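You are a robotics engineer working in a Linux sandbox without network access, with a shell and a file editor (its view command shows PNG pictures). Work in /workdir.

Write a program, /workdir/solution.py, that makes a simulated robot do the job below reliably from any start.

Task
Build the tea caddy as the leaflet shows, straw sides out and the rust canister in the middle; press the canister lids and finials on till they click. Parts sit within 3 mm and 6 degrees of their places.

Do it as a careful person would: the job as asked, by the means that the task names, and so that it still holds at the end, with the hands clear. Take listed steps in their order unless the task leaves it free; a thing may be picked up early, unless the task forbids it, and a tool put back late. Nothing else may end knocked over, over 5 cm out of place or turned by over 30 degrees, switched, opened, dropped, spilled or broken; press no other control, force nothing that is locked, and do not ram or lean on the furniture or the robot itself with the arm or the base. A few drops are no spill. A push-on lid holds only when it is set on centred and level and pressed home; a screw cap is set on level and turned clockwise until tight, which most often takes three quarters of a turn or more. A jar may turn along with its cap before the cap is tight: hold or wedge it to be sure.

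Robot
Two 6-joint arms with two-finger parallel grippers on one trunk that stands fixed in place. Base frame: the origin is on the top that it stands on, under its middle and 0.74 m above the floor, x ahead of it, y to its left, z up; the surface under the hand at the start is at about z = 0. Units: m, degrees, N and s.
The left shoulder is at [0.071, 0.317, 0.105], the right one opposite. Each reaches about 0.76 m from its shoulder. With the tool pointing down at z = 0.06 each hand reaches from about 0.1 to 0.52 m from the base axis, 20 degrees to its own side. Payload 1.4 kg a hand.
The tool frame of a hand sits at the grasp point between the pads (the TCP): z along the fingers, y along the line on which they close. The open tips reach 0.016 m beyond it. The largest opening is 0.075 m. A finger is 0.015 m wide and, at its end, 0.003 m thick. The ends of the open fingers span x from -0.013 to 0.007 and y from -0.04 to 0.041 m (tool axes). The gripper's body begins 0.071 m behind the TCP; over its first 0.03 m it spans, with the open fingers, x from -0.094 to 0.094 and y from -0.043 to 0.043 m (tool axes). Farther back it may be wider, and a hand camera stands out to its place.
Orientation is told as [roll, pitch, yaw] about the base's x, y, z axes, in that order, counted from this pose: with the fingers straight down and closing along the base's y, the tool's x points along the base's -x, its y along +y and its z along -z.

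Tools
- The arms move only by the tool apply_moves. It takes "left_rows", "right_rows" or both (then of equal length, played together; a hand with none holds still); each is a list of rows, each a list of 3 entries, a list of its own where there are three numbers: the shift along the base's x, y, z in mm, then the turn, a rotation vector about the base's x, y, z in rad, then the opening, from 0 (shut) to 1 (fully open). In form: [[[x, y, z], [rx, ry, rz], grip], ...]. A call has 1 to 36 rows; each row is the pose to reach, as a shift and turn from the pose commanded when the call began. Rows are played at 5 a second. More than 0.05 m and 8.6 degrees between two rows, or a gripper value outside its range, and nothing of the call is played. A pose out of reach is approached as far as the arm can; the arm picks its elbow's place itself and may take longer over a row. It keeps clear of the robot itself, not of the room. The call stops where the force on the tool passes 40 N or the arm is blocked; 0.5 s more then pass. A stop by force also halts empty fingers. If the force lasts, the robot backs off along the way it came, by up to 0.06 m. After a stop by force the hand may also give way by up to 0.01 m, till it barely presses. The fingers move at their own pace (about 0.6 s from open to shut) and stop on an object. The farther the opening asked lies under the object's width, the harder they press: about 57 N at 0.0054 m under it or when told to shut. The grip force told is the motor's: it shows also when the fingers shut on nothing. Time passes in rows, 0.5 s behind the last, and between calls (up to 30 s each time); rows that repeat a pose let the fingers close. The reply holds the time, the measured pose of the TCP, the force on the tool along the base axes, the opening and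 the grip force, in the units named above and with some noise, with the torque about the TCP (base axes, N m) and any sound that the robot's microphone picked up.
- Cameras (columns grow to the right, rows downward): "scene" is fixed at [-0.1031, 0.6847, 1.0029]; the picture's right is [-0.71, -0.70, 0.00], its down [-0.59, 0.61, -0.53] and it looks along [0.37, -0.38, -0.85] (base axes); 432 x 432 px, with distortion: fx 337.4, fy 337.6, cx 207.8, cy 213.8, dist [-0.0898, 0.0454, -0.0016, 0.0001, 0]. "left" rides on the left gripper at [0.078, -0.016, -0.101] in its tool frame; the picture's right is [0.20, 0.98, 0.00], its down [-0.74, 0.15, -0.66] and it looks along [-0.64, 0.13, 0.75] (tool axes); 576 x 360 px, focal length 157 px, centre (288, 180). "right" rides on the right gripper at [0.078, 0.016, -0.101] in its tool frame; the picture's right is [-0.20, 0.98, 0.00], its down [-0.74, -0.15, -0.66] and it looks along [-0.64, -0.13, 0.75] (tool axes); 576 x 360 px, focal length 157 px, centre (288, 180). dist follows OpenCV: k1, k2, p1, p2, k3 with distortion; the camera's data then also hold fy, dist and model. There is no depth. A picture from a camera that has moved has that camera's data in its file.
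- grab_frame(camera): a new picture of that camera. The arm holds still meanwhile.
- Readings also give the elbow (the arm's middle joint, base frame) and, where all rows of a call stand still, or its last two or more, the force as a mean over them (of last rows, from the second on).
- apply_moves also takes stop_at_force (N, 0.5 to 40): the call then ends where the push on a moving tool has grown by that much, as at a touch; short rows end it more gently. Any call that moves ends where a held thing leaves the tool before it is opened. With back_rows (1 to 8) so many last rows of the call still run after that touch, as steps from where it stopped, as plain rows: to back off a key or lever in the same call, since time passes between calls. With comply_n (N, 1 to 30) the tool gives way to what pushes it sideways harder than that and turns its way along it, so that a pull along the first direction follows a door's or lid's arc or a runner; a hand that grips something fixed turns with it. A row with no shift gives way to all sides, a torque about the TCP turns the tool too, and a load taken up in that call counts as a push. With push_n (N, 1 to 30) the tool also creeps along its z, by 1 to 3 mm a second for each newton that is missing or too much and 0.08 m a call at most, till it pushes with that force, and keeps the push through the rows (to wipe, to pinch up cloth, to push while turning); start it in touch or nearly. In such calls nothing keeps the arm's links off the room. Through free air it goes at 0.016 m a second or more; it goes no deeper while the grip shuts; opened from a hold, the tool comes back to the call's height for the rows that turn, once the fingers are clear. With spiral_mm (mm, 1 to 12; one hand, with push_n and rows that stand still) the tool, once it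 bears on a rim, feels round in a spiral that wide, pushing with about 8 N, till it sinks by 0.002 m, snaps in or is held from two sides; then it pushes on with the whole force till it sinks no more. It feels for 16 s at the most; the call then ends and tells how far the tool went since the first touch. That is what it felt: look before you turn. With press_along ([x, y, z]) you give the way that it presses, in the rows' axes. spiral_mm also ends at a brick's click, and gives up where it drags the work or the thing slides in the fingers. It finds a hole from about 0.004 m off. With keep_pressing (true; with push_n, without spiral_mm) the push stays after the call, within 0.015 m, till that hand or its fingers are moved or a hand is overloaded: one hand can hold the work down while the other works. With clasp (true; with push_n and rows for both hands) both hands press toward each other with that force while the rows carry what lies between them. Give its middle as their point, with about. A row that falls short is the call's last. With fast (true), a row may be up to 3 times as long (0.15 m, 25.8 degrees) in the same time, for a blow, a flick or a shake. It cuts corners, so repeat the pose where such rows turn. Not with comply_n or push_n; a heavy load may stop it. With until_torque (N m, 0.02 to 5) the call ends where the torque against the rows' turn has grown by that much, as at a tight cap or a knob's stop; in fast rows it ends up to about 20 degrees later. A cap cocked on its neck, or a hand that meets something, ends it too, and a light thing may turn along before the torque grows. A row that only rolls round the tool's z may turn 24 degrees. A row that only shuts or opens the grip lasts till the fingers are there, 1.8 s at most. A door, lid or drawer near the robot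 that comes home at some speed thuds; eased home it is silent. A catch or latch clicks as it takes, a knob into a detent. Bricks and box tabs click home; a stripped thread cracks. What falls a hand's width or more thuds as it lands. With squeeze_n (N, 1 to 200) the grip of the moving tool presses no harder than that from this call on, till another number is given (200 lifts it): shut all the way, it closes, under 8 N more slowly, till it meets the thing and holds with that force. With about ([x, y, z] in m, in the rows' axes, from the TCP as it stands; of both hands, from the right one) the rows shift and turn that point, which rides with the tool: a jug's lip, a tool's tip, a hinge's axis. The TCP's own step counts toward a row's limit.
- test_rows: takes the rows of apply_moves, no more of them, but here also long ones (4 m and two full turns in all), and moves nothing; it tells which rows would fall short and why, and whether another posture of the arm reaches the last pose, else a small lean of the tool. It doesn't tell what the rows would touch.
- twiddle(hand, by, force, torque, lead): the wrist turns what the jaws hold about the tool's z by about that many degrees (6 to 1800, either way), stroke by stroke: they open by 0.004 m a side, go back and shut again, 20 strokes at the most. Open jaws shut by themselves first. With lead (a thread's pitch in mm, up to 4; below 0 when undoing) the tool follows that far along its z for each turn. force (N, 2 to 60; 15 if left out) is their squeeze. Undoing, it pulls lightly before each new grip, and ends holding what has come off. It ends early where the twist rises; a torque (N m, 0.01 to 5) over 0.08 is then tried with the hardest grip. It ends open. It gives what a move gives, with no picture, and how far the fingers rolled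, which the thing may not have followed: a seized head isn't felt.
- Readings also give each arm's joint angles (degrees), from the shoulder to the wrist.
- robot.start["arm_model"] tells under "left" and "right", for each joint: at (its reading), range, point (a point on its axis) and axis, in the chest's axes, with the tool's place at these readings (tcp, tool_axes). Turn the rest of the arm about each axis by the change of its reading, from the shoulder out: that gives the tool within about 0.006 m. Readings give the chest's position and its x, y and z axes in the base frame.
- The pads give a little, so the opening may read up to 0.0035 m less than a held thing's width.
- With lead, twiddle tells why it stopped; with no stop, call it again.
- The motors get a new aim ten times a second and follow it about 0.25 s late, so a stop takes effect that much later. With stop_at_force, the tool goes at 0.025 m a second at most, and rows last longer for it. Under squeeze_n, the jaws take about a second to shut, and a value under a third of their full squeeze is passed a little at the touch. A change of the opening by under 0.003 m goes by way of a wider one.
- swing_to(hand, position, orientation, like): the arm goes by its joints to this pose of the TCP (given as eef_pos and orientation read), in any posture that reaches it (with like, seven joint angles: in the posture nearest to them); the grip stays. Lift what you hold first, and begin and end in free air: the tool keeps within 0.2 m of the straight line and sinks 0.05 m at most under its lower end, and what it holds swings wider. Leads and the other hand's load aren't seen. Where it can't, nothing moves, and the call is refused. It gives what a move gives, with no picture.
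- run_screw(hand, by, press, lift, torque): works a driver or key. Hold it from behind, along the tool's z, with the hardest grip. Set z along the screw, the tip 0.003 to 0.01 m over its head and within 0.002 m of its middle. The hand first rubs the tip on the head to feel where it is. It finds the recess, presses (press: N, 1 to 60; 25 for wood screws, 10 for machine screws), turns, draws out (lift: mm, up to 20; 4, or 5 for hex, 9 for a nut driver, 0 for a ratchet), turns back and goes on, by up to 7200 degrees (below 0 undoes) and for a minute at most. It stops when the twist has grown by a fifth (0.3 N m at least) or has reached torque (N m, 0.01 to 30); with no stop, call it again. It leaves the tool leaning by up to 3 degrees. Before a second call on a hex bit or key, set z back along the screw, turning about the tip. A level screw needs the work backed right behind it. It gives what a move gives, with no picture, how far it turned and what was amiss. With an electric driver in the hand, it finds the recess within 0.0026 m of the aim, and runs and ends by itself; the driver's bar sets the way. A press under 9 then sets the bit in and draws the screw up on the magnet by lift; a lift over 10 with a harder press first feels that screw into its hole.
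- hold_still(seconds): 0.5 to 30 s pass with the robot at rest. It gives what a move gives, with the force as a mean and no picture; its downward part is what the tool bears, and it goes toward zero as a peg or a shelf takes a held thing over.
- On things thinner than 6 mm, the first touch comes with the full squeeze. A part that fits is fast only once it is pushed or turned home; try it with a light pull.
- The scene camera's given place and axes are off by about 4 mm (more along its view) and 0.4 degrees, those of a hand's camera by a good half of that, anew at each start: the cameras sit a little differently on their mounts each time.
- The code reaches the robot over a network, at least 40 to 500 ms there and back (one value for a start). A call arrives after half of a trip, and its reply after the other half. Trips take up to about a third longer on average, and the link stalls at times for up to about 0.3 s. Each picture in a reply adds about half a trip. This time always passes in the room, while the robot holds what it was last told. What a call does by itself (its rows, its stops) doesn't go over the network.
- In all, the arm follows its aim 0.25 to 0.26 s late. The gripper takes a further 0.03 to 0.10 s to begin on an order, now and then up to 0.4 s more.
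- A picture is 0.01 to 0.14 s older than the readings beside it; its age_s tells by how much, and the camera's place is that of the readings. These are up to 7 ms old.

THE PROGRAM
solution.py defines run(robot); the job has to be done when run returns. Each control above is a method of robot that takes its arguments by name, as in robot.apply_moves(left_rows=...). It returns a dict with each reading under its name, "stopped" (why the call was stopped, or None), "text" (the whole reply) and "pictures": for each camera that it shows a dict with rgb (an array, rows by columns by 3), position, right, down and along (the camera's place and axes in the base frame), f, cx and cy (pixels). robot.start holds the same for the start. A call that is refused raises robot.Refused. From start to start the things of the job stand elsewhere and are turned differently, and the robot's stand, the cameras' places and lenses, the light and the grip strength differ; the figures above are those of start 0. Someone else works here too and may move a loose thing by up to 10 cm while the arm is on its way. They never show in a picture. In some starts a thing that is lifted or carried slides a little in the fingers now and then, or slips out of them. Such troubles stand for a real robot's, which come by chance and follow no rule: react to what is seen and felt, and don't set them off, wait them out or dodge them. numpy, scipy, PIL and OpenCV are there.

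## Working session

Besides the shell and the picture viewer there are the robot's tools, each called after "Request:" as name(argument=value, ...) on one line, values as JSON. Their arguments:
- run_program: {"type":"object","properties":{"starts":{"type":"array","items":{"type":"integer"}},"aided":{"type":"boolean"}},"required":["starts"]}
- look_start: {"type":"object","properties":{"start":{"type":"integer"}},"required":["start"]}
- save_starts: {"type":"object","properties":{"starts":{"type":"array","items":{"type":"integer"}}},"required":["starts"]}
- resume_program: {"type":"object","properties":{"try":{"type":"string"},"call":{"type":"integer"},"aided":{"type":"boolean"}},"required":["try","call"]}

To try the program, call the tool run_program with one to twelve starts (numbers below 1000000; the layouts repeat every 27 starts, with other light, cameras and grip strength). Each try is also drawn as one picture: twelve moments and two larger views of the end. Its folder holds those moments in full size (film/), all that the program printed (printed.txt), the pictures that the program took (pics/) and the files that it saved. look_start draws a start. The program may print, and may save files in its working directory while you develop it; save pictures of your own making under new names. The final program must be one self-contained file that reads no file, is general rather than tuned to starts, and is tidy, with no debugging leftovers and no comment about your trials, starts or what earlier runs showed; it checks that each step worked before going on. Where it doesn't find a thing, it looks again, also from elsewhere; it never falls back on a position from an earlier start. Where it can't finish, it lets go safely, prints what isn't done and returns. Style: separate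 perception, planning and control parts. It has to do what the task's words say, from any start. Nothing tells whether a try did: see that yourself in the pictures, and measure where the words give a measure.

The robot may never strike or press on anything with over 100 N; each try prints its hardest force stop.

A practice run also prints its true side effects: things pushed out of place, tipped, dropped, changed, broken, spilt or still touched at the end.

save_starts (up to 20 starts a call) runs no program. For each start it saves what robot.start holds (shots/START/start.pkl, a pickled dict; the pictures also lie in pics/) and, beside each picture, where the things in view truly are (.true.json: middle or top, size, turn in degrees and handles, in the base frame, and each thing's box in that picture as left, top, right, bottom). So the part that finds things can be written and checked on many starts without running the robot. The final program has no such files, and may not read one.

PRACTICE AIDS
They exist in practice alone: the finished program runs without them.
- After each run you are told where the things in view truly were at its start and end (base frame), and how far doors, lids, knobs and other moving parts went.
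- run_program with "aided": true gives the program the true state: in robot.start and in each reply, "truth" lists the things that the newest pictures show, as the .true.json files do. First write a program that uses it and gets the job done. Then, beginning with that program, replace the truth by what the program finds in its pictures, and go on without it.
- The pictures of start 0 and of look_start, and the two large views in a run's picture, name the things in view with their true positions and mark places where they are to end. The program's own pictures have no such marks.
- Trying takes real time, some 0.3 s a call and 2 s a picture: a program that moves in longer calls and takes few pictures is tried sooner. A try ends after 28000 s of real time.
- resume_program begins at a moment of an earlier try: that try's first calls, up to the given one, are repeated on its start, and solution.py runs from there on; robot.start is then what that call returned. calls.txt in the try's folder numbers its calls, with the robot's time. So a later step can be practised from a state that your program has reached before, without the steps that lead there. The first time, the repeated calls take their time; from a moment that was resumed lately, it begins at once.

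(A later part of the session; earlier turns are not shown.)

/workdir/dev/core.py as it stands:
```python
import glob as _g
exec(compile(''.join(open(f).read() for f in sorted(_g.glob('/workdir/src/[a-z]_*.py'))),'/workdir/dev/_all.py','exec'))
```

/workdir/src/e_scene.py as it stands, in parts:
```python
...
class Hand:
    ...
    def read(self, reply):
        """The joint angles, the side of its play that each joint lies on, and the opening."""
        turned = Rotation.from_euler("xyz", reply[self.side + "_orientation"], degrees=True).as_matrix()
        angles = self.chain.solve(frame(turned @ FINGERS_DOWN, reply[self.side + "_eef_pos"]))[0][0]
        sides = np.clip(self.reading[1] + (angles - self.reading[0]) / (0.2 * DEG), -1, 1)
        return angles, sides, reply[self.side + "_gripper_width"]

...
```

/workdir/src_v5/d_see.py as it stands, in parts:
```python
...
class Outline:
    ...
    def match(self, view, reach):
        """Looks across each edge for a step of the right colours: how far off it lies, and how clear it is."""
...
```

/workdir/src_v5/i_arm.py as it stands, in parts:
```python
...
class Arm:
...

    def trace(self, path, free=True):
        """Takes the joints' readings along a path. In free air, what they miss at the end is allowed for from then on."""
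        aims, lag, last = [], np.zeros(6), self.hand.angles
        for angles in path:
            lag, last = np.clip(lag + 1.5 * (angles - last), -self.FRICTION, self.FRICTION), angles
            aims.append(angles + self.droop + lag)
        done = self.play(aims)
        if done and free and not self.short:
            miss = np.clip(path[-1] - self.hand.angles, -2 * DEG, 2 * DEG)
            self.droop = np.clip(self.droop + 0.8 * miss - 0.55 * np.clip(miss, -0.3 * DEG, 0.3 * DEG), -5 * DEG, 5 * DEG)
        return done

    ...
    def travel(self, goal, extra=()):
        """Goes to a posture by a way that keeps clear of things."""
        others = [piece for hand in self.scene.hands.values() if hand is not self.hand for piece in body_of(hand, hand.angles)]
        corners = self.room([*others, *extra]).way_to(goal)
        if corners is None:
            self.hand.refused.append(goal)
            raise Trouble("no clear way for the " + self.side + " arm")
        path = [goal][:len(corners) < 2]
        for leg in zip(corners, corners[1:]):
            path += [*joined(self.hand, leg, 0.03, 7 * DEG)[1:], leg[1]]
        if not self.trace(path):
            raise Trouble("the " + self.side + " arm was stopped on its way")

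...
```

```bash
cd /workdir; cat src/j_hands.py src/k_job.py
```

```text
# =============================================================================
# Control: taking parts and setting them down
# =============================================================================

PARKED = np.array([(swing, lift, elbow, 82, 90, 0) for lift, elbow in ((-25, 60), (10, 48)) for swing in (-70, -40, -120, -10)]) * DEG


class Builder:
    """Takes parts, sets them down and presses them home, looking before and after each."""

    def __init__(self, robot):
        self.scene = Scene(robot.start)
        self.arms = {side: Arm(robot, self.scene, side) for side in self.scene.hands}

    def look(self, arm):
        """Takes a picture and fits the scene to it. A held thing whose pattern has moved may have slid in the fingers."""
        scene, picture = self.scene, arm.look()
        scene.locate(picture)
        slid = arm.load and not arm.load.edge_on and not picture.repeats(arm.snapshot, picture.owners(picture.own, 1) == 0)
        if slid:
            scene.loosen(arm.load, in_grip(0.15, 0, 0.8, 0.8, 0.15), arm.hand.hanging)
        if not arm.load:
            scene.observe(picture, [arm.hand.gripper])
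        scene.observe(picture)
        if slid and arm.load.seen and arm.load.surprise > 6:
            scene.loosen(arm.load, in_grip(0.4, 0, 3, 3, 0.3), arm.hand.hanging)
            scene.fit(picture, arm.load, arm.load.quality - 0.03)
            trace("slid far")
        if not slid or arm.load.seen is not False:
            arm.snapshot = picture
        picture.slid = slid
        return picture

    def confirm(self, arm, thing):
        """Looks whether a thing, and what the hand holds, are about where they are thought to be."""
        scene, picture, root = self.scene, self.look(arm), thing.root
        for spread in (in_grip(0.5, 0.1, 4, 4, 0.3), in_grip(3, 0.1, 10, 15, 1)):
            if arm.snapshot is not picture:
                if scene.retry(picture, arm.load, arm.load, spread, arm.hand.hanging):
                    arm.snapshot = picture
                trace("slipped? %s" % arm.load.seen)
        if root is arm.load:
            return
        pile = scene.riding_on(root)
        for level in (3, 10):
            if scene.missed(root):
                plainest = max((thing for thing in pile if thing.seen is False), key=lambda thing: thing.showing)
                if scene.retry(picture, plainest, root, spreads(level, 0, 0, level / 2)):
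                    scene.observe(picture, pile)
                trace("shifted? %s %s" % (root.kind.name, not scene.missed(root)))
        if scene.missed(root) and scene.gone(picture, root):
            raise Lost(root)

    def park(self, arm, extra=()):
        """Draws an arm up and swings it aside, as far as the room allows."""
        for posture in PARKED[np.argsort(-np.minimum(arm.room(extra).clearance(PARKED), 0.028), kind="stable")]:
            with contextlib.suppress(Trouble):
                return size(arm.hand.angles - posture) < 0.2 or arm.travel(posture)

    def make_way(self, arm, *tools):
        """Parks the other arm clear of where this one is, and of where it will be with its tool at or above these poses."""
        postures = [arm.room().lofted(arm.hand.angles_for(tool)[0][0], tool[2, 3] + more) for tool in tools for more in (0, 0.11)]
        for other in self.arms.values():
            if other is not arm and not other.load:
                self.park(other, [piece for angles in [arm.hand.angles, *postures] for piece in body_of(arm.hand, angles)])

    def take(self, move):
        arm, thing, grip, width = self.arms[move.side], move.thing, move.grip, move.width
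        hand, stood = arm.hand, thing.pose

        def tool(height):
            return withdrawn(off_the_table(thing.pose @ grip), height, stood)

        self.make_way(arm, tool(0))
        arm.reach(tool(Options.RISE), 0.125)
        arm.grip(width + 2 * Options.BERTH)
        self.confirm(arm, thing)
        trace("above", self, arm, thing, hand.pose)
        arm.reach(tool(Options.RISE))
        self.confirm(arm, thing)
        trace("take", self, arm, thing, tool(Options.RISE))
        arm.settle(tool(Options.RISE), 2 * MM)
        arm.slide(tool(0.002))
        self.confirm(arm, thing)
        trace("take0", self, arm, thing, tool(0))
        arm.settle(tool(0), 1.1 * MM)
        arm.grip(width + 2 * Options.GAP)
        arm.settle(tool(0), 1.1 * MM, tries=2)
        if size(gap(hand.pose, tool(0))[:3]) > 8 * MM:
            raise Trouble("the " + arm.side + " hand cannot get at the " + thing.kind.name)
        arm.grip(0)
        trace("gripped", self, arm, thing, tool(0))
        if not max(width - 5 * MM, 0.4 * width) < hand.width < width + 2 * MM:
            arm.grip(width + 2 * Options.BERTH)
            raise Lost(thing.root)
        local = inverse(hand.pose) @ thing.pose
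        across = local[:3, :3] @ grip[:3, 1]
        local = nudged(local @ grip, np.r_[0, 0, 0, np.cross(across, (0, 1, 0))])
        local[1, 3] = 0
        self.scene.put(thing, hand.pose @ local @ inverse(grip), in_grip(0.5, 0.2, 0.4, 0.7, 0.4), hand, hand.hanging)
        arm.load, thing.width = thing, width
        arm.slide(raised(hand.pose, 0.006), 0.003, free=False)
        arm.slide(withdrawn(hand.pose, 0.02, stood), 0.006)
        if stood[2, 3] > 0.01:  # From the plinth it must come straight up, past the rods.
            arm.lift(0.06)
        self.look(arm)
        trace("lifted", self, arm, thing, hand.pose)

    def set_down(self, arm, seat):
        """Puts the held thing on a seat, lets go, and notes whether it sits there."""
        fitting = Fitting(self, arm, seat)
        if not (fitting.attempt(6) or fitting.attempt(14)):
            raise Trouble("the " + seat.kind.name + " does not go in")
        thing = seat.part = self.release(arm, seat.base, seat.deep)
        place = seat.pose @ fitting.spin
        miss = gap(place, thing.pose)
        trace("off seat", self, arm, thing, miss)
        seat.done = seat.clicks or (miss[2] if seat.deep else size(miss[:3])) < 3 * MM
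        if not seat.on:
            self.scene.put(thing, nudged(place, miss * (1, 1, 0, 0, 0, 1)), ON_TABLE)
        elif seat.done:
            play = spreads(1, 0, 0, 10)
            self.scene.put(thing, nudged(place, np.clip(miss, -play, play)), spreads(0.35, 0.15, 0.25, 1), seat.base)

    def release(self, arm, base=None, guided=False):
        """Opens the fingers, draws them off and looks where the thing is. A guided thing cannot have moved sideways."""
        thing = arm.let_go()
        arm.open_around(thing.width)
        self.scene.put(thing, thing.pose, spreads(0.6, 1, 1, 1.5) if base else spreads(1, 1, 1, 1.5), base)
        trace("opened", self, arm, thing, arm.hand.pose)
        top = (apply(thing.pose, thing.shape.balls[:, :3])[:, 2] + thing.shape.balls[:, 3]).max()
        arm.lift(max(top + 0.022 - arm.hand.pose[2, 3], 0.03))
        picture = self.look(arm)
        if thing.seen is False:
            self.scene.retry(picture, thing, thing, spreads(0.3, 6, 1, 1) if guided else spreads(3, 6, 4, 4))
        trace("left", self, arm, thing, arm.hand.pose)
        return thing


class Fitting:
    """Brings a held part down onto its seat. Where it snags, it is lifted, looked at and tried a little aside."""

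    def __init__(self, builder, arm, seat):
        self.builder, self.scene, self.arm, self.seat, self.part, self.spin = builder, builder.scene, arm, seat, arm.load, None

    def goal(self, height):
        return self.seat.entry if height > 0.03 else self.seat.pose

    def tool(self, height, peck=(0, 0, 0)):
        """The pose of the tool with the part at this height over its seat, shifted and turned by the peck."""
        return raised(self.goal(height) @ upright(*peck[:2], 0, peck[2]) @ self.spin, height) @ inverse(self.part.local)

    @property
    def height(self):
        return self.part.pose[2, 3] - (self.seat.pose @ self.spin)[2, 3]

    def check(self):
        self.builder.confirm(self.arm, self.seat.base or self.part)

    def press(self, force):
        self.arm.press(force, apply(self.part.pose, self.part.shape.centre))
        trace("press %d" % force, self.builder, self.arm, self.part, self.tool(0))

    def approach(self):
        for _ in range(3):
            self.spin = best_spin(self.scene, self.part, self.seat)
            if self.spin is None:
                raise Trouble("the " + self.part.kind.name + " is held so that it cannot be put in")
            meant = self.tool(0)
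            self.builder.make_way(self.arm, meant)
            self.arm.reach(self.tool(self.seat.hover), meant[2, 3] - self.seat.pose[2, 3] + (0.11 if self.seat.on else 0.06))
            self.check()
            trace("above", self.builder, self.arm, self.part, self.arm.hand.pose)
            if size(gap(meant, self.tool(0)) * (1, 1, 1, 0.2, 0.2, 0.2)) < 0.01:
                break
        self.arm.reach(self.tool(self.seat.hover))

    def twist(self):
        """Turns a round part by one step, since it may fit better in another turn."""
        turns = self.part.kind.turns
        costs = Options.to_set(self.scene, self.seat, [self.part], self.part).costs[self.arm.side][:, 0]
        now = abs(turns - self.spin).sum((1, 2)).argmin()
        step = min((now - 1, (now + 1) % len(turns)), key=costs.__getitem__)
        if np.isfinite(costs[step]):
            self.spin = turns[step]

    def attempt(self, tries):
        """Comes from well above and makes at most so many tries at each catch. Tells whether the part went home."""
        self.approach()
        self.arm.clicked, droop = False, self.arm.droop
        for catch in self.seat.catches:
            pecks = [Pecks(self.part.kind.feet) for _ in range(1 + self.part.kind.round)]
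            for count, peck in enumerate(itertools.cycle(pecks)):
                if self.enter(catch, peck.best(), count > 0):
                    break
                self.arm.droop = droop
                if count + 1 == tries:
                    self.arm.lift(self.seat.hover + 0.01 - self.height)
                    return False
                miss = inverse(self.goal(catch)) @ self.part.pose @ inverse(self.spin)
                peck.failed((*miss[:2, 3], yaw_of(miss)))
                if self.part.kind.round:
                    self.twist()
        if not self.seat.on:
            self.arm.slide(self.tool(0.003), 0.005)
            self.arm.slide(self.tool(-0.001), 0.002, free=False)
        self.press(0.5)
        if self.height > 2.5 * MM:  # It has come to rest early, so it has slid down in the fingers.
            trace("slid down %.1f" % (self.height / MM))
            hand = self.arm.hand
            self.scene.put(self.part, raised(self.part.pose, -self.height), in_grip(1, 0.2, 2, 2, 0.4), hand, hand.hanging)
        self.builder.look(self.arm)
        trace("seated", self.builder, self.arm, self.part, self.tool(0))
        return True

    def enter(self, catch, peck, again):
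        """One try at passing a catch; after the last catch, at going home."""
        arm, free = self.arm, catch == self.seat.catches[0]
        if again:
            self.scene.loosen(self.seat.base.root, spreads(0.3, 0, 0, 0.2))
            arm.slide(raised(arm.hand.pose, catch + 0.003 - self.height), 0.003, free=False)
        if again or free:
            arm.slide(self.tool(catch + 0.004, peck), 0.004, free)
            self.check()
            trace("entry", self.builder, arm, self.part, self.tool(catch + 0.004, peck))
        feet = apply(self.part.local @ inverse(self.spin), self.part.kind.feet)
        arm.settle(self.tool(catch + 0.003, peck), 0.8 * MM, feet, 4 if free else 1, free)
        trace("entry2", self.builder, arm, self.part, self.tool(catch + 0.003, peck))
        passed = max(catch - 0.0025, catch / 2)
        arm.slide(self.tool(catch - 0.006, peck), 0.002, free=False)
        trace("down %.1f" % (catch / MM), self.builder, arm, self.part, self.tool(catch))
        if self.height > passed and not arm.clicked:
            self.press(3)
        if self.height > passed and not arm.clicked:
            self.builder.look(arm)
            trace("stuck", self.builder, arm, self.part, self.tool(catch))
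            return False
        return catch > self.seat.catches[-1] or self.go_home()

    def go_home(self):
        arm, seat = self.arm, self.seat
        if self.height > 0.006:
            arm.slide(self.tool(0.003), 0.004, free=False)
            trace("down 3", self.builder, arm, self.part, self.tool(0))
        if self.height > 0.001 and not arm.clicked:
            arm.slide(self.tool(-0.002), 0.002, free=False)
            trace("down -2", self.builder, arm, self.part, self.tool(0))
        for force in (4, 8, 13, 19) if seat.clicks else (3, 6):
            if not arm.clicked and (seat.clicks or self.height > 1.5 * MM):
                self.press(force)
                self.scene.loosen(seat.base.root, spreads(0.3, 0, 0, 0.2))
        if seat.clicks and not arm.clicked:
            self.press(0)
        return arm.clicked if seat.clicks else self.height < max(2.5 * MM, 0.22 * seat.catches[-1])


# =============================================================================
# The job
# =============================================================================

VIEWS = [("left", posture) for posture in (
    (-90, -20, 100, 80, 40, 80), (-60, -10, 110, 70, 50, 100), (-40, -10, 90, 80, 40, 100), (-40, -20, 120, 80, 50, 80),
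    (20, -20, 100, 80, 100, 50), (50, -30, 100, 70, 100, -100), (-20, 10, 90, 80, 130, -80), (-70, -20, 100, 80, 70, -80))] \
    + [("right", posture) for posture in (
        (20, 0, 90, 80, 40, 20), (-60, 0, 100, 80, 40, 100), (-30, -30, 110, 70, 60, -90), (70, -10, 100, 80, 130, -100))]
ELSEWHERE = np.array([(0.45, 0.0), (0.4, 0.5), (0.4, -0.3), (0.62, 0.25), (0.2, 0.1), (0.2, 0.6)])
LARGE = [LEAFLETS, COLLARS, SUNBURSTS, FULL_RACKS]
SMALL = CANISTERS + [CAPS] * 3 + [POSTS] * 4 + [FINIALS] * 4


class Job(Builder):
    PATIENCE = 16

    def __init__(self, robot):
        super().__init__(robot)
        self.pictures, self.plinth, self.steps = [], None, None
        self.lost, self.errand, self.whim, self.draws = [], None, 0, np.random.default_rng(0)
        self.trouble = Trouble("the part does not get to its place")

    def refit(self):
        """Fits the arms' errors and all places anew to the pictures of the survey; if an arm goes astray, in another order."""
        pictures, astray = self.pictures, []
        for _ in range(4):
            for hand in astray:
                hand.forget()
                pictures = sorted(pictures, key=lambda picture: picture.hand is hand and self.draws.random())
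            self.scene.distrust_hands()
            for thing in self.scene.things:
                self.scene.put(thing, thing.pose, ON_TABLE)
            self.scene.review(pictures)
            astray = [hand for hand in self.scene.hands.values()
                      if sum(picture.agreement for picture in pictures if picture.hand is hand) < 0]
            if not astray:
                break
            trace("astray %s" % [hand.side for hand in astray])

    def missing(self, kinds):
        kinds = list(kinds)
        for thing in self.scene.things:
            if thing.kind in kinds:
                kinds.remove(thing.kind)
        return kinds

    def find(self, kinds):
        """Looks for those of these kinds that are still missing. Gives the spots that need a closer look."""
        if not self.missing(kinds):
            return []
        search = Search(self.pictures, self.scene.things)
        for kind, pose in search.share_out(self.missing(kinds)):
            self.scene.put(Thing(kind), pose, ON_TABLE)
        self.refit()
        return search.doubtful

    def take_bearings(self):
        guesses = [(*guess, picture) for picture in self.pictures for guess in Search([picture]).guesses(PLINTH, PLINTHS.rests[0], 1)]
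        _, pose, first = max(guesses, key=lambda guess: guess[0])
        self.plinth = self.scene.put(Thing(PLINTHS), pose, spreads(12, 0.05, 0.03, 5))
        self.scene.review([first] + self.pictures)
        self.refit()
        self.find([LEAFLETS])
        self.find_walls()

    def find_walls(self):
        """One wall is taken to stand right behind the leaflet's prop; the one beside it is looked for."""
        for thing in self.scene.things:
            if thing.kind is LEAFLETS:
                walls = [thing.pose @ upright(0.19), wall_beyond(self.pictures, thing.pose @ upright(-0.3, 0.3, 0, np.pi / 2))]
                self.scene.walls = [(pose, WALL) for pose in walls if pose is not None]

    def view_from(self, arm, posture):
        """A list with the picture from this posture, or an empty one if there is no way there."""
        if arm.hand.pose[2, 3] < 0.14:
            arm.rise(0.17)
        try:
            arm.travel(posture, [(np.eye(4), CLUTTER)])
        except Lost:
            raise
        except Trouble as trouble:
            trace("skip view %s" % trouble)
            return []
        return [self.look(arm)]

    def views_of(self, spot, count):
        for arm in self.arms.values():
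            arm.rise(0.15)
        arm = min(self.arms.values(), key=lambda arm: size(spot - arm.hand.chain.foot) - 0.15 * bool(arm.load))
        self.make_way(arm)
        postures = viewpoints(arm.room([(np.eye(4), CLUTTER)]), np.r_[spot, 0], count, self.draws)
        return [picture for posture in postures for picture in self.view_from(arm, posture)]

    def survey(self):
        for side, posture in VIEWS:
            self.pictures += self.view_from(self.arms[side], np.array(posture) * DEG)
            if len(self.pictures) == 4:
                self.take_bearings()
        self.scene.things = [self.plinth]
        self.refit()
        doubtful = self.find(LARGE) + self.find(SMALL)
        for spot in ELSEWHERE:
            if self.missing(LARGE + SMALL):
                trace("looking again for %s" % [kind.name for kind in self.missing(LARGE + SMALL)])
                for place in doubtful[:1] + [spot]:
                    self.pictures += self.views_of(place, 2)
                doubtful = self.find(LARGE) + self.find(SMALL)
        self.find_walls()
        rack = next((thing for thing in self.scene.things if thing.kind is FULL_RACKS), None)
        if rack is None:
            raise Hopeless("the rack of panels is nowhere to be seen")
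        rack.kind, rack.shape = RACKS, RACK
        for kind, pose in SLOTS:
            self.scene.put(Thing(kind), rack.pose @ pose, IN_RACK, rack)
        self.read_colours()
        self.steps, self.scene.stands = caddy(self.plinth, rack)
        trace("found %d" % len(self.scene.things))

    def read_colours(self):
        """Tells the canisters apart, and each panel's straw side from its back, by hue alone."""
        share = functools.cache(functools.partial(share_seen, self.pictures, self.scene.things))
        canisters = [thing for thing in self.scene.things if thing.kind in CANISTERS]
        kinds = max(itertools.permutations(CANISTERS), key=lambda kinds: sum(
            share(thing, thing.shape.hull[0].stuff, kind.shape.hull[0].stuff) for thing, kind in zip(canisters, kinds)))
        for thing, kind in zip(canisters, kinds):
            trace("recoloured" * (thing.kind is not kind))
            thing.kind, thing.shape = kind, kind.shape
        for thing in self.scene.things:
            if thing.kind in PANELS.values() and share(thing, BACK, TEAL) > share(thing, TEAL, TEAL) + 0.04:
                trace("flipped")
                self.scene.put(thing, thing.pose @ upright(yaw=np.pi), IN_RACK, thing.parent)

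    def look_for(self, thing):
        """Finds a thing again that is not where it was: near there first, then farther afield."""
        scene, spot, pictures = self.scene, thing.pose[:2, 3], []
        pile = scene.riding_on(thing)
        kind = piled(thing, pile) if len(pile) > 1 else thing.kind
        scene.things = [other for other in scene.things if other not in pile]
        try:
            for place, span, count in [(spot, 0.14, 3), (spot, 0.25, 3)] + [(place, 0.5, 2) for place in ELSEWHERE]:
                pictures += self.views_of(place, count)
                for _, pose in Search(pictures, scene.things, place - span, place + span).share_out([kind]):
                    scene.things += pile
                    scene.put(thing, pose, ON_TABLE)
                    scene.review(pictures, pile)
                    trace("found again %s at %s from %s" % (kind.name, pose[:3, 3] / MM, spot / MM))
                    return
        finally:
            scene.things += [other for other in pile if other not in scene.things]
        raise Hopeless("the " + kind.name + " is nowhere to be seen")

    def put_aside(self, arm):
        """Frees a hand by setting what it holds on a stand or on the open table."""
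        arm.rise(0.15)
        for seat in itertools.islice(stops(self.scene, arm.load, [arm.side]), 60):
            if best_spin(self.scene, arm.load, seat) is not None:
                return self.set_down(arm, seat)
        raise Trouble("no place for the " + arm.load.kind.name)

    def advance(self, seats):
        """Makes one move towards filling these seats."""
        if self.lost:
            self.look_for(self.lost[-1])
            self.lost.pop()
            return
        for arm in self.arms.values():
            if arm.load:
                seat, self.errand = self.errand, None
                return self.set_down(arm, seat) if seat else self.put_aside(arm)
        trace("checkpoint", self)
        astray = [seat for seat in seats if seat.part]
        used = [seat.part for _, others in self.steps for seat in others]
        things = [thing for thing in self.scene.things if thing not in used and any(thing.kind is seat.kind for seat in seats)]
        things, seats = ([astray[0].part], astray[:1]) if astray else (things, seats)
        move = plan(self.scene, things, seats, self.whim, self.draws)
        trace("move", self, move)
        if move is None:
            raise Trouble("neither hand can bring the part to its place")
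        self.take(move)
        self.errand = move.seat
        for seat in astray[:1]:
            seat.part = None

    def build(self):
        for _, seats in self.steps:
            while not all(seat.done for seat in seats):
                self.fill_one([seat for seat in seats if not seat.done])
        trace("checkpoint", self)

    def fill_one(self, seats):
        """Goes on, in spite of troubles, until one more of these seats is filled."""
        self.whim = 0
        for _ in range(self.PATIENCE):
            errand = self.errand
            try:
                self.advance(seats)
            except Hopeless:
                raise
            except Lost as lost:
                trace("TROUBLE %s" % lost)
                self.lost += [lost.thing] * (lost.thing not in self.lost)
                self.errand, self.trouble = errand, lost
            except Trouble as trouble:
                trace("TROUBLE %s" % trouble)
                self.whim, self.trouble = self.whim + 1, trouble
            if any(seat.done for seat in seats):
                return
        raise self.trouble

    def clear_away(self):
        """Puts down what is held, and takes both hands clear."""
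        for arm in sorted(self.arms.values(), key=lambda arm: arm.hand.pose[2, 3]):
            for action in (self.put_aside, self.lower, self.lift_clear, self.park):
                with contextlib.suppress(Trouble):
                    if arm.load or action in (self.lift_clear, self.park):
                        action(arm)

    def lower(self, arm):
        """Sets what a hand holds on whatever is beneath it."""
        while arm.hand.pose[2, 3] > 0.015 and arm.force[2] < 5:
            arm.slide(raised(arm.hand.pose, -0.005), free=False)
        self.release(arm)

    def lift_clear(self, arm):
        arm.rise(0.17)

    def left_undone(self):
        return [name for name, seats in self.steps if not all(seat.done for seat in seats)] if self.steps else ["everything"]


def run(robot):
    job = Job(robot)
    try:
        job.survey()
        job.build()
    except Trouble as trouble:
        print("Cannot go on:", trouble)
    job.clear_away()
    undone = dict.fromkeys(job.left_undone())
    print("Not done: " + ", ".join(undone) if undone else "The tea caddy is built.")
```

```bash
. /workdir/env.sh; cd /workdir; sed -i 's/self\.trace(/self.run_along(/g; s/def trace(self, path/def run_along(self, path/' src/i_arm.py; grep -n "\.trace(" src/*.py dev/*.py | head; cat > dev/build.py <<'EOF'
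# concatenates the sources without the development traces
import glob,re,sys,ast
text=''.join(open(f).read() for f in sorted(glob.glob('/workdir/src/[a-z]_*.py')))
drop=[r'trace\(',r'thing\.last = ',r'self\.tested = ',r'self\.scores = ',r'picture\.slid = ']
lines=[l for l in text.split('\n') if not any(re.match(r'\s*'+d,l) for d in drop)]
text='\n'.join(lines)
text=text.replace('''        except Trouble as trouble:
            return []''','''        except Trouble:
            return []''')
ast.parse(text)
open(sys.argv[1],'w').write(text)
print(len(lines),'lines; longest',max(map(len,lines)))
EOF
python dev/build.py /tmp/final.py; python -m pyflakes /tmp/final.py 2>&1 | head; grep -n "trace" /tmp/final.py | head -20; cat dev/core.py; cat dev/st.py; cat dev/lg.sh
```

```text
dev/fric1.py:6:    a.trace(joined(h,[h.angles,Room(sc,h,OPEN).lofted(h.angles,.17)],.02,7*DEG)[1:])
dev/fric1.py:8:        base=np.array(base)*DEG; a.trace(joined(h,[h.angles,base],.02,7*DEG)[1:])
dev/fric2.py:6:    a.trace(joined(h,[h.angles,Room(sc,h,OPEN).lofted(h.angles,.17)],.02,7*DEG)[1:])
dev/fric2.py:7:    base=np.array([10,-5,95,78,90,30])*DEG; a.trace(joined(h,[h.angles,base],.02,7*DEG)[1:])
2223 lines; longest 152
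python3.13: No module named pyflakes
143:    def __init__(self, stuff, z0, z1, low, high=None, traced=True):
144:        self.stuff, self.traced = stuff, traced
165:    def __init__(self, stuff, z0, z1, r0, r1=None, at=(0, 0), bore=0.0, traced=True):
166:        self.stuff, self.traced, self.bore = stuff, traced, bore * MM
204:        self.stuff, self.traced, self.centre, self.radius = solid.stuff, solid.traced, apply(pose, solid.centre), solid.radius
299:                  Round(BRASS, 35.2, 42.3, 19.3, 18.3, bore=17.5), Round(BRASS, 3, 35.3, 19.3, bore=17.5, traced=False)], [Round(stuff, 0, 42.5, 20.4)])
305:                  Block(TEAL, 0, 58.5, square(half - 0.6, 0.03, (0, -2.27)), traced=False),
306:                  Block(BACK, 0, 58.5, square(half - 0.6, 0.03, (0, 2.27)), traced=False)],
310:CAP = Shape([Round(BRASS, 0, 9.3, 20.85), Round(BRASS, 9.3, 12, 20.85, 8, traced=False)], [Round(BRASS, 0, 12, 21.3)])
319:FINIAL = Shape([Round(BRASS, 0, 11.8, 7.05), Round(BRASS, 11.8, 16.5, 5, traced=False), Round(BRASS, 16.5, 21.8, 6.5, 1.9)],
322:                  Block(TEAL, 11.4, 11.45, square(70.2, 43.7), traced=False),
323:                  Round(BRASS, 11.4, 18.8, 6, 9.5, traced=False), Round(BRASS, 18.8, 28.8, 9.55)],
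339:                     traced=a[0] > -55) for a, b in zip(sections, sections[1:]) for way in (1, -1)]
340:    return Shape(fingers + [Block(DARK, -92, -62, (-90, 0, -45, 45), traced=False),
341:                            Block(DARK, -80, -62, (-90, 6, -width / 2 - 26, width / 2 + 26), traced=False),
342:                            Round(DARK, -200, -90, 32, at=(-44, 0), traced=False)])
599:        edges = [(*edge, np.full(len(edge[0]), number)) for number, solid in enumerate(shape.solids) if solid.traced
import glob as _g
exec(compile(''.join(open(f).read() for f in sorted(_g.glob('/workdir/src/[a-z]_*.py'))),'/workdir/dev/_all.py','exec'))
# st.py run... : one line per run: per move (kind:pecks) and troubles
import sys,re
for run in sys.argv[1:]:
    L=open(f'/workdir/runs/{run}/log.txt').read().split('\n'); out=[]; cur=None
    for l in L:
        if l.startswith('move') and "'" in l:
            k=l.split("'"); cur=[k[1][0]+'.'+k[3].split()[-1][:4]+('~' if 'relay' in l else '')+re.search(r'lean (\d+)',l).group(1),0]; out.append(cur)
        elif cur and ' stuck ' in l: cur[1]+=1
        elif re.search('TROUBLE|jammed|slid down|DROP|found|slipped|shifted|skip|halted|looking|GAVE|Error|astray|recoloured|flipped|undone',l): out.append(['['+re.sub(r'\s+',' ',l)[:110]+']',0])
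    cp=[l for l in L if l.startswith('==')]
    print(run,' '.join(a+(':%d'%b if b else '') for a,b in out),cp[-1] if cp else '','\n')
# lg.sh run pattern: filtered log
sed -e 's/ | \(left\|right\) joints allow[^/]*//' -e 's/\.0, /,/g' -e 's/array//g' /workdir/runs/$1/log.txt | grep -E "${2:-.}" | cut -c1-${3:-190}
```

Request:
run_program(starts=[46,32,38,45])

```text
start 46: the program ran to its end; ended at 1126 s after 703 calls; force stops 0; side effects: none; picture: runs/027_start46/film.png
truly, at the start (base frame, m): caddy plinth middle [0.387, 0.195, 0.048], turned 179.0 degrees; teal tea canister middle [0.278, 0.549, 0.021], turned -62.0 degrees; rust tea canister middle [0.275, 0.674, 0.021], turned -29.0 degrees; golden tea canister middle [0.42, 0.614, 0.021], turned -112.0 degrees; grooved post middle [0.53, 0.301, 0.03], turned -98.0 degrees; grooved post middle [0.511, 0.387, 0.03], turned 24.0 degrees; grooved post middle [0.18, 0.275, 0.03], turned 83.0 degrees; grooved post middle [0.147, 0.466, 0.03], turned -105.0 degrees; short straw panel middle [0.289, 0.434, 0.035], turned -106.0 degrees; short straw panel middle [0.327, 0.423, 0.035], turned -106.0 degrees; long straw panel middle [0.366, 0.412, 0.035], turned -106.0 degrees; long straw panel middle [0.404, 0.401, 0.035], turned -106.0 degrees; caddy collar middle [0.261, -0.044, 0.005], turned -52.0 degrees; sunburst lid middle [0.48, -0.075, 0.016], turned 133.0 degrees; canister lid middle [0.332, -0.296, 0.006], turned 61.0 degrees; canister lid middle [0.421, -0.221, 0.006], turned -170.0 degrees
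truly, at the end (base frame, m): caddy plinth middle [0.387, 0.195, 0.048], turned 179.0 degrees; grooved post middle [0.467, 0.144, 0.048], turned -2.0 degrees; grooved post middle [0.306, 0.146, 0.048], turned 177.0 degrees; grooved post middle [0.308, 0.246, 0.048], turned 180.0 degrees; short straw panel middle [0.308, 0.196, 0.048], turned -90.0 degrees; long straw panel middle [0.386, 0.145, 0.048], turned 0.0 degrees; caddy collar middle [0.388, 0.195, 0.083], turned -1.0 degrees; sunburst lid middle [0.388, 0.195, 0.097], turned 179.0 degrees; brass finial middle [0.467, 0.144, 0.1], turned 69.0 degrees; brass finial middle [0.468, 0.244, 0.1], turned -46.0 degrees; brass finial middle [0.308, 0.246, 0.1], turned -48.0 degrees; brass finial middle [0.307, 0.146, 0.1], turned -15.0 degrees
undone []

start 32: the program ran to its end; ended at 1338 s after 800 calls; force stops 0; side effects: none; picture: runs/027_start32/film.png
truly, at the start (base frame, m): caddy plinth middle [0.252, 0.211, 0.048], turned -11.0 degrees; teal tea canister middle [0.422, 0.485, 0.021], turned -99.0 degrees; rust tea canister middle [0.329, 0.62, 0.021], turned -10.0 degrees; golden tea canister middle [0.482, 0.417, 0.021], turned 8.0 degrees; grooved post middle [0.473, 0.659, 0.03], turned 111.0 degrees; grooved post middle [0.474, 0.243, 0.03], turned 161.0 degrees; grooved post middle [0.134, 0.422, 0.012], turned -52.0 degrees; grooved post middle [0.525, 0.626, 0.03], turned 56.0 degrees; short straw panel middle [0.216, 0.451, 0.035], turned -117.0 degrees; short straw panel middle [0.251, 0.432, 0.035], turned -117.0 degrees; long straw panel middle [0.287, 0.414, 0.035], turned -117.0 degrees; long straw panel middle [0.322, 0.395, 0.035], turned -117.0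 degrees; caddy collar middle [0.223, -0.026, 0.005], turned -64.0 degrees; sunburst lid middle [0.45, -0.037, 0.016], turned -81.0 degrees; canister lid middle [0.465, -0.174, 0.006], turned 147.0 degrees; canister lid middle [0.578, -0.274, 0.006], turned -150.0 degrees
truly, at the end (base frame, m): caddy plinth middle [0.253, 0.214, 0.048], turned -13.0 degrees; teal tea canister middle [0.299, 0.204, 0.039], turned 174.0 degrees; rust tea canister middle [0.254, 0.214, 0.039], turned -98.0 degrees; golden tea canister middle [0.208, 0.224, 0.039], turned -20.0 degrees; grooved post middle [0.32, 0.147, 0.048], turned 73.0 degrees; grooved post middle [0.343, 0.245, 0.048], turned 167.0 degrees; grooved post middle [0.187, 0.28, 0.048], turned 168.0 degrees; grooved post middle [0.164, 0.183, 0.048], turned -17.0 degrees; short straw panel middle [0.176, 0.231, 0.048], turned -103.0 degrees; short straw panel middle [0.332, 0.195, 0.048], turned 77.0 degrees; long straw panel middle [0.265, 0.262, 0.048], turned 167.0 degrees; long straw panel middle [0.322, 0.395, 0.035], turned -117.0 degrees; caddy collar middle [0.223, -0.026, 0.005], turned -64.0 degrees; sunburst lid middle [0.45, -0.037, 0.016], turned -81.0 degrees; canister lid middle [0.208, 0.224, 0.061], turned -167.0 degrees; canister lid middle [0.299, 0.204, 0.061], turned -14.0 degrees
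undone ['long panels', 'collar', 'finials', 'sunburst lid']

start 38: the program ran to its end; ended at 1430 s after 926 calls; force stops 0; side effects: none; picture: runs/027_start38/film.png
truly, at the start (base frame, m): caddy plinth middle [0.334, 0.265, 0.048], turned 94.0 degrees; teal tea canister middle [0.459, 0.471, 0.021], turned 108.0 degrees; rust tea canister middle [0.266, 0.756, 0.021], turned -176.0 degrees; golden tea canister middle [0.464, 0.57, 0.021], turned 79.0 degrees; grooved post middle [0.55, 0.523, 0.03], turned 60.0 degrees; grooved post middle [0.491, 0.352, 0.03], turned -126.0 degrees; grooved post middle [0.147, 0.262, 0.03], turned -36.0 degrees; grooved post middle [0.522, 0.194, 0.03], turned 124.0 degrees; short straw panel middle [0.251, 0.547, 0.035], turned -127.0 degrees; short straw panel middle [0.283, 0.523, 0.035], turned -127.0 degrees; long straw panel middle [0.315, 0.499, 0.035], turned -127.0 degrees; long straw panel middle [0.347, 0.475, 0.035], turned -127.0 degrees; caddy collar middle [0.22, -0.013, 0.005], turned 85.0 degrees; sunburst lid middle [0.452, 0.002, 0.016], turned -89.0 degrees; canister lid middle [0.502, -0.279, 0.006], turned -55.0 degrees; canister lid middle [0.454, -0.202, 0.006], turned -51.0 degrees
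truly, at the end (base frame, m): caddy plinth middle [0.334, 0.265, 0.048], turned 94.0 degrees; grooved post middle [0.279, 0.342, 0.048], turned -175.0 degrees; long straw panel middle [0.284, 0.261, 0.048], turned -86.0 degrees; caddy collar middle [0.334, 0.265, 0.083], turned 94.0 degrees; sunburst lid middle [0.334, 0.265, 0.097], turned -86.0 degrees; brass finial middle [0.279, 0.342, 0.1], turned 152.0 degrees; brass finial middle [0.379, 0.348, 0.1], turned 79.0 degrees; brass finial middle [0.389, 0.188, 0.1], turned 19.0 degrees; brass finial middle [0.289, 0.182, 0.1], turned 5.0 degrees; panel rack middle [0.299, 0.511, 0.009], turned -127.0 degrees
undone []

start 45: the program ran to its end; ended at 1113 s after 749 calls; force stops 0; side effects: none; picture: runs/027_start45/film.png
truly, at the start (base frame, m): caddy plinth middle [0.362, 0.186, 0.048], turned -139.0 degrees; teal tea canister middle [0.736, 0.429, 0.021], turned -144.0 degrees; rust tea canister middle [0.694, 0.517, 0.021], turned -168.0 degrees; golden tea canister middle [0.653, 0.305, 0.021], turned 62.0 degrees; grooved post middle [0.621, 0.239, 0.03], turned 180.0 degrees; grooved post middle [0.609, 0.374, 0.03], turned 26.0 degrees; grooved post middle [0.396, 0.358, 0.03], turned 165.0 degrees; grooved post middle [0.262, 0.353, 0.03], turned 168.0 degrees; short straw panel middle [0.446, 0.497, 0.035], turned -149.0 degrees; short straw panel middle [0.467, 0.463, 0.035], turned -149.0 degrees; long straw panel middle [0.488, 0.429, 0.035], turned -149.0 degrees; long straw panel middle [0.509, 0.394, 0.035], turned -149.0 degrees; caddy collar middle [0.136, 0.094, 0.005], turned -130.0 degrees; sunburst lid middle [0.28, -0.046, 0.016], turned -131.0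 degrees; canister lid middle [0.192, -0.242, 0.006], turned 170.0 degrees; canister lid middle [0.23, -0.169, 0.006], turned -165.0 degrees
truly, at the end (base frame, m): caddy plinth middle [0.362, 0.186, 0.048], turned -139.0 degrees; grooved post middle [0.269, 0.171, 0.048], turned -49.0 degrees; grooved post middle [0.334, 0.096, 0.048], turned 132.0 degrees; grooved post middle [0.389, 0.276, 0.048], turned -138.0 degrees; short straw panel middle [0.302, 0.134, 0.048], turned -49.0 degrees; long straw panel middle [0.329, 0.224, 0.048], turned -139.0 degrees; caddy collar middle [0.363, 0.186, 0.083], turned 41.0 degrees; sunburst lid middle [0.363, 0.186, 0.097], turned -139.0 degrees; brass finial middle [0.455, 0.201, 0.1], turned -38.0 degrees; brass finial middle [0.39, 0.276, 0.1], turned 112.0 degrees; brass finial middle [0.334, 0.096, 0.1], turned 110.0 degrees; brass finial middle [0.269, 0.172, 0.1], turned -146.0 degrees
undone []
```

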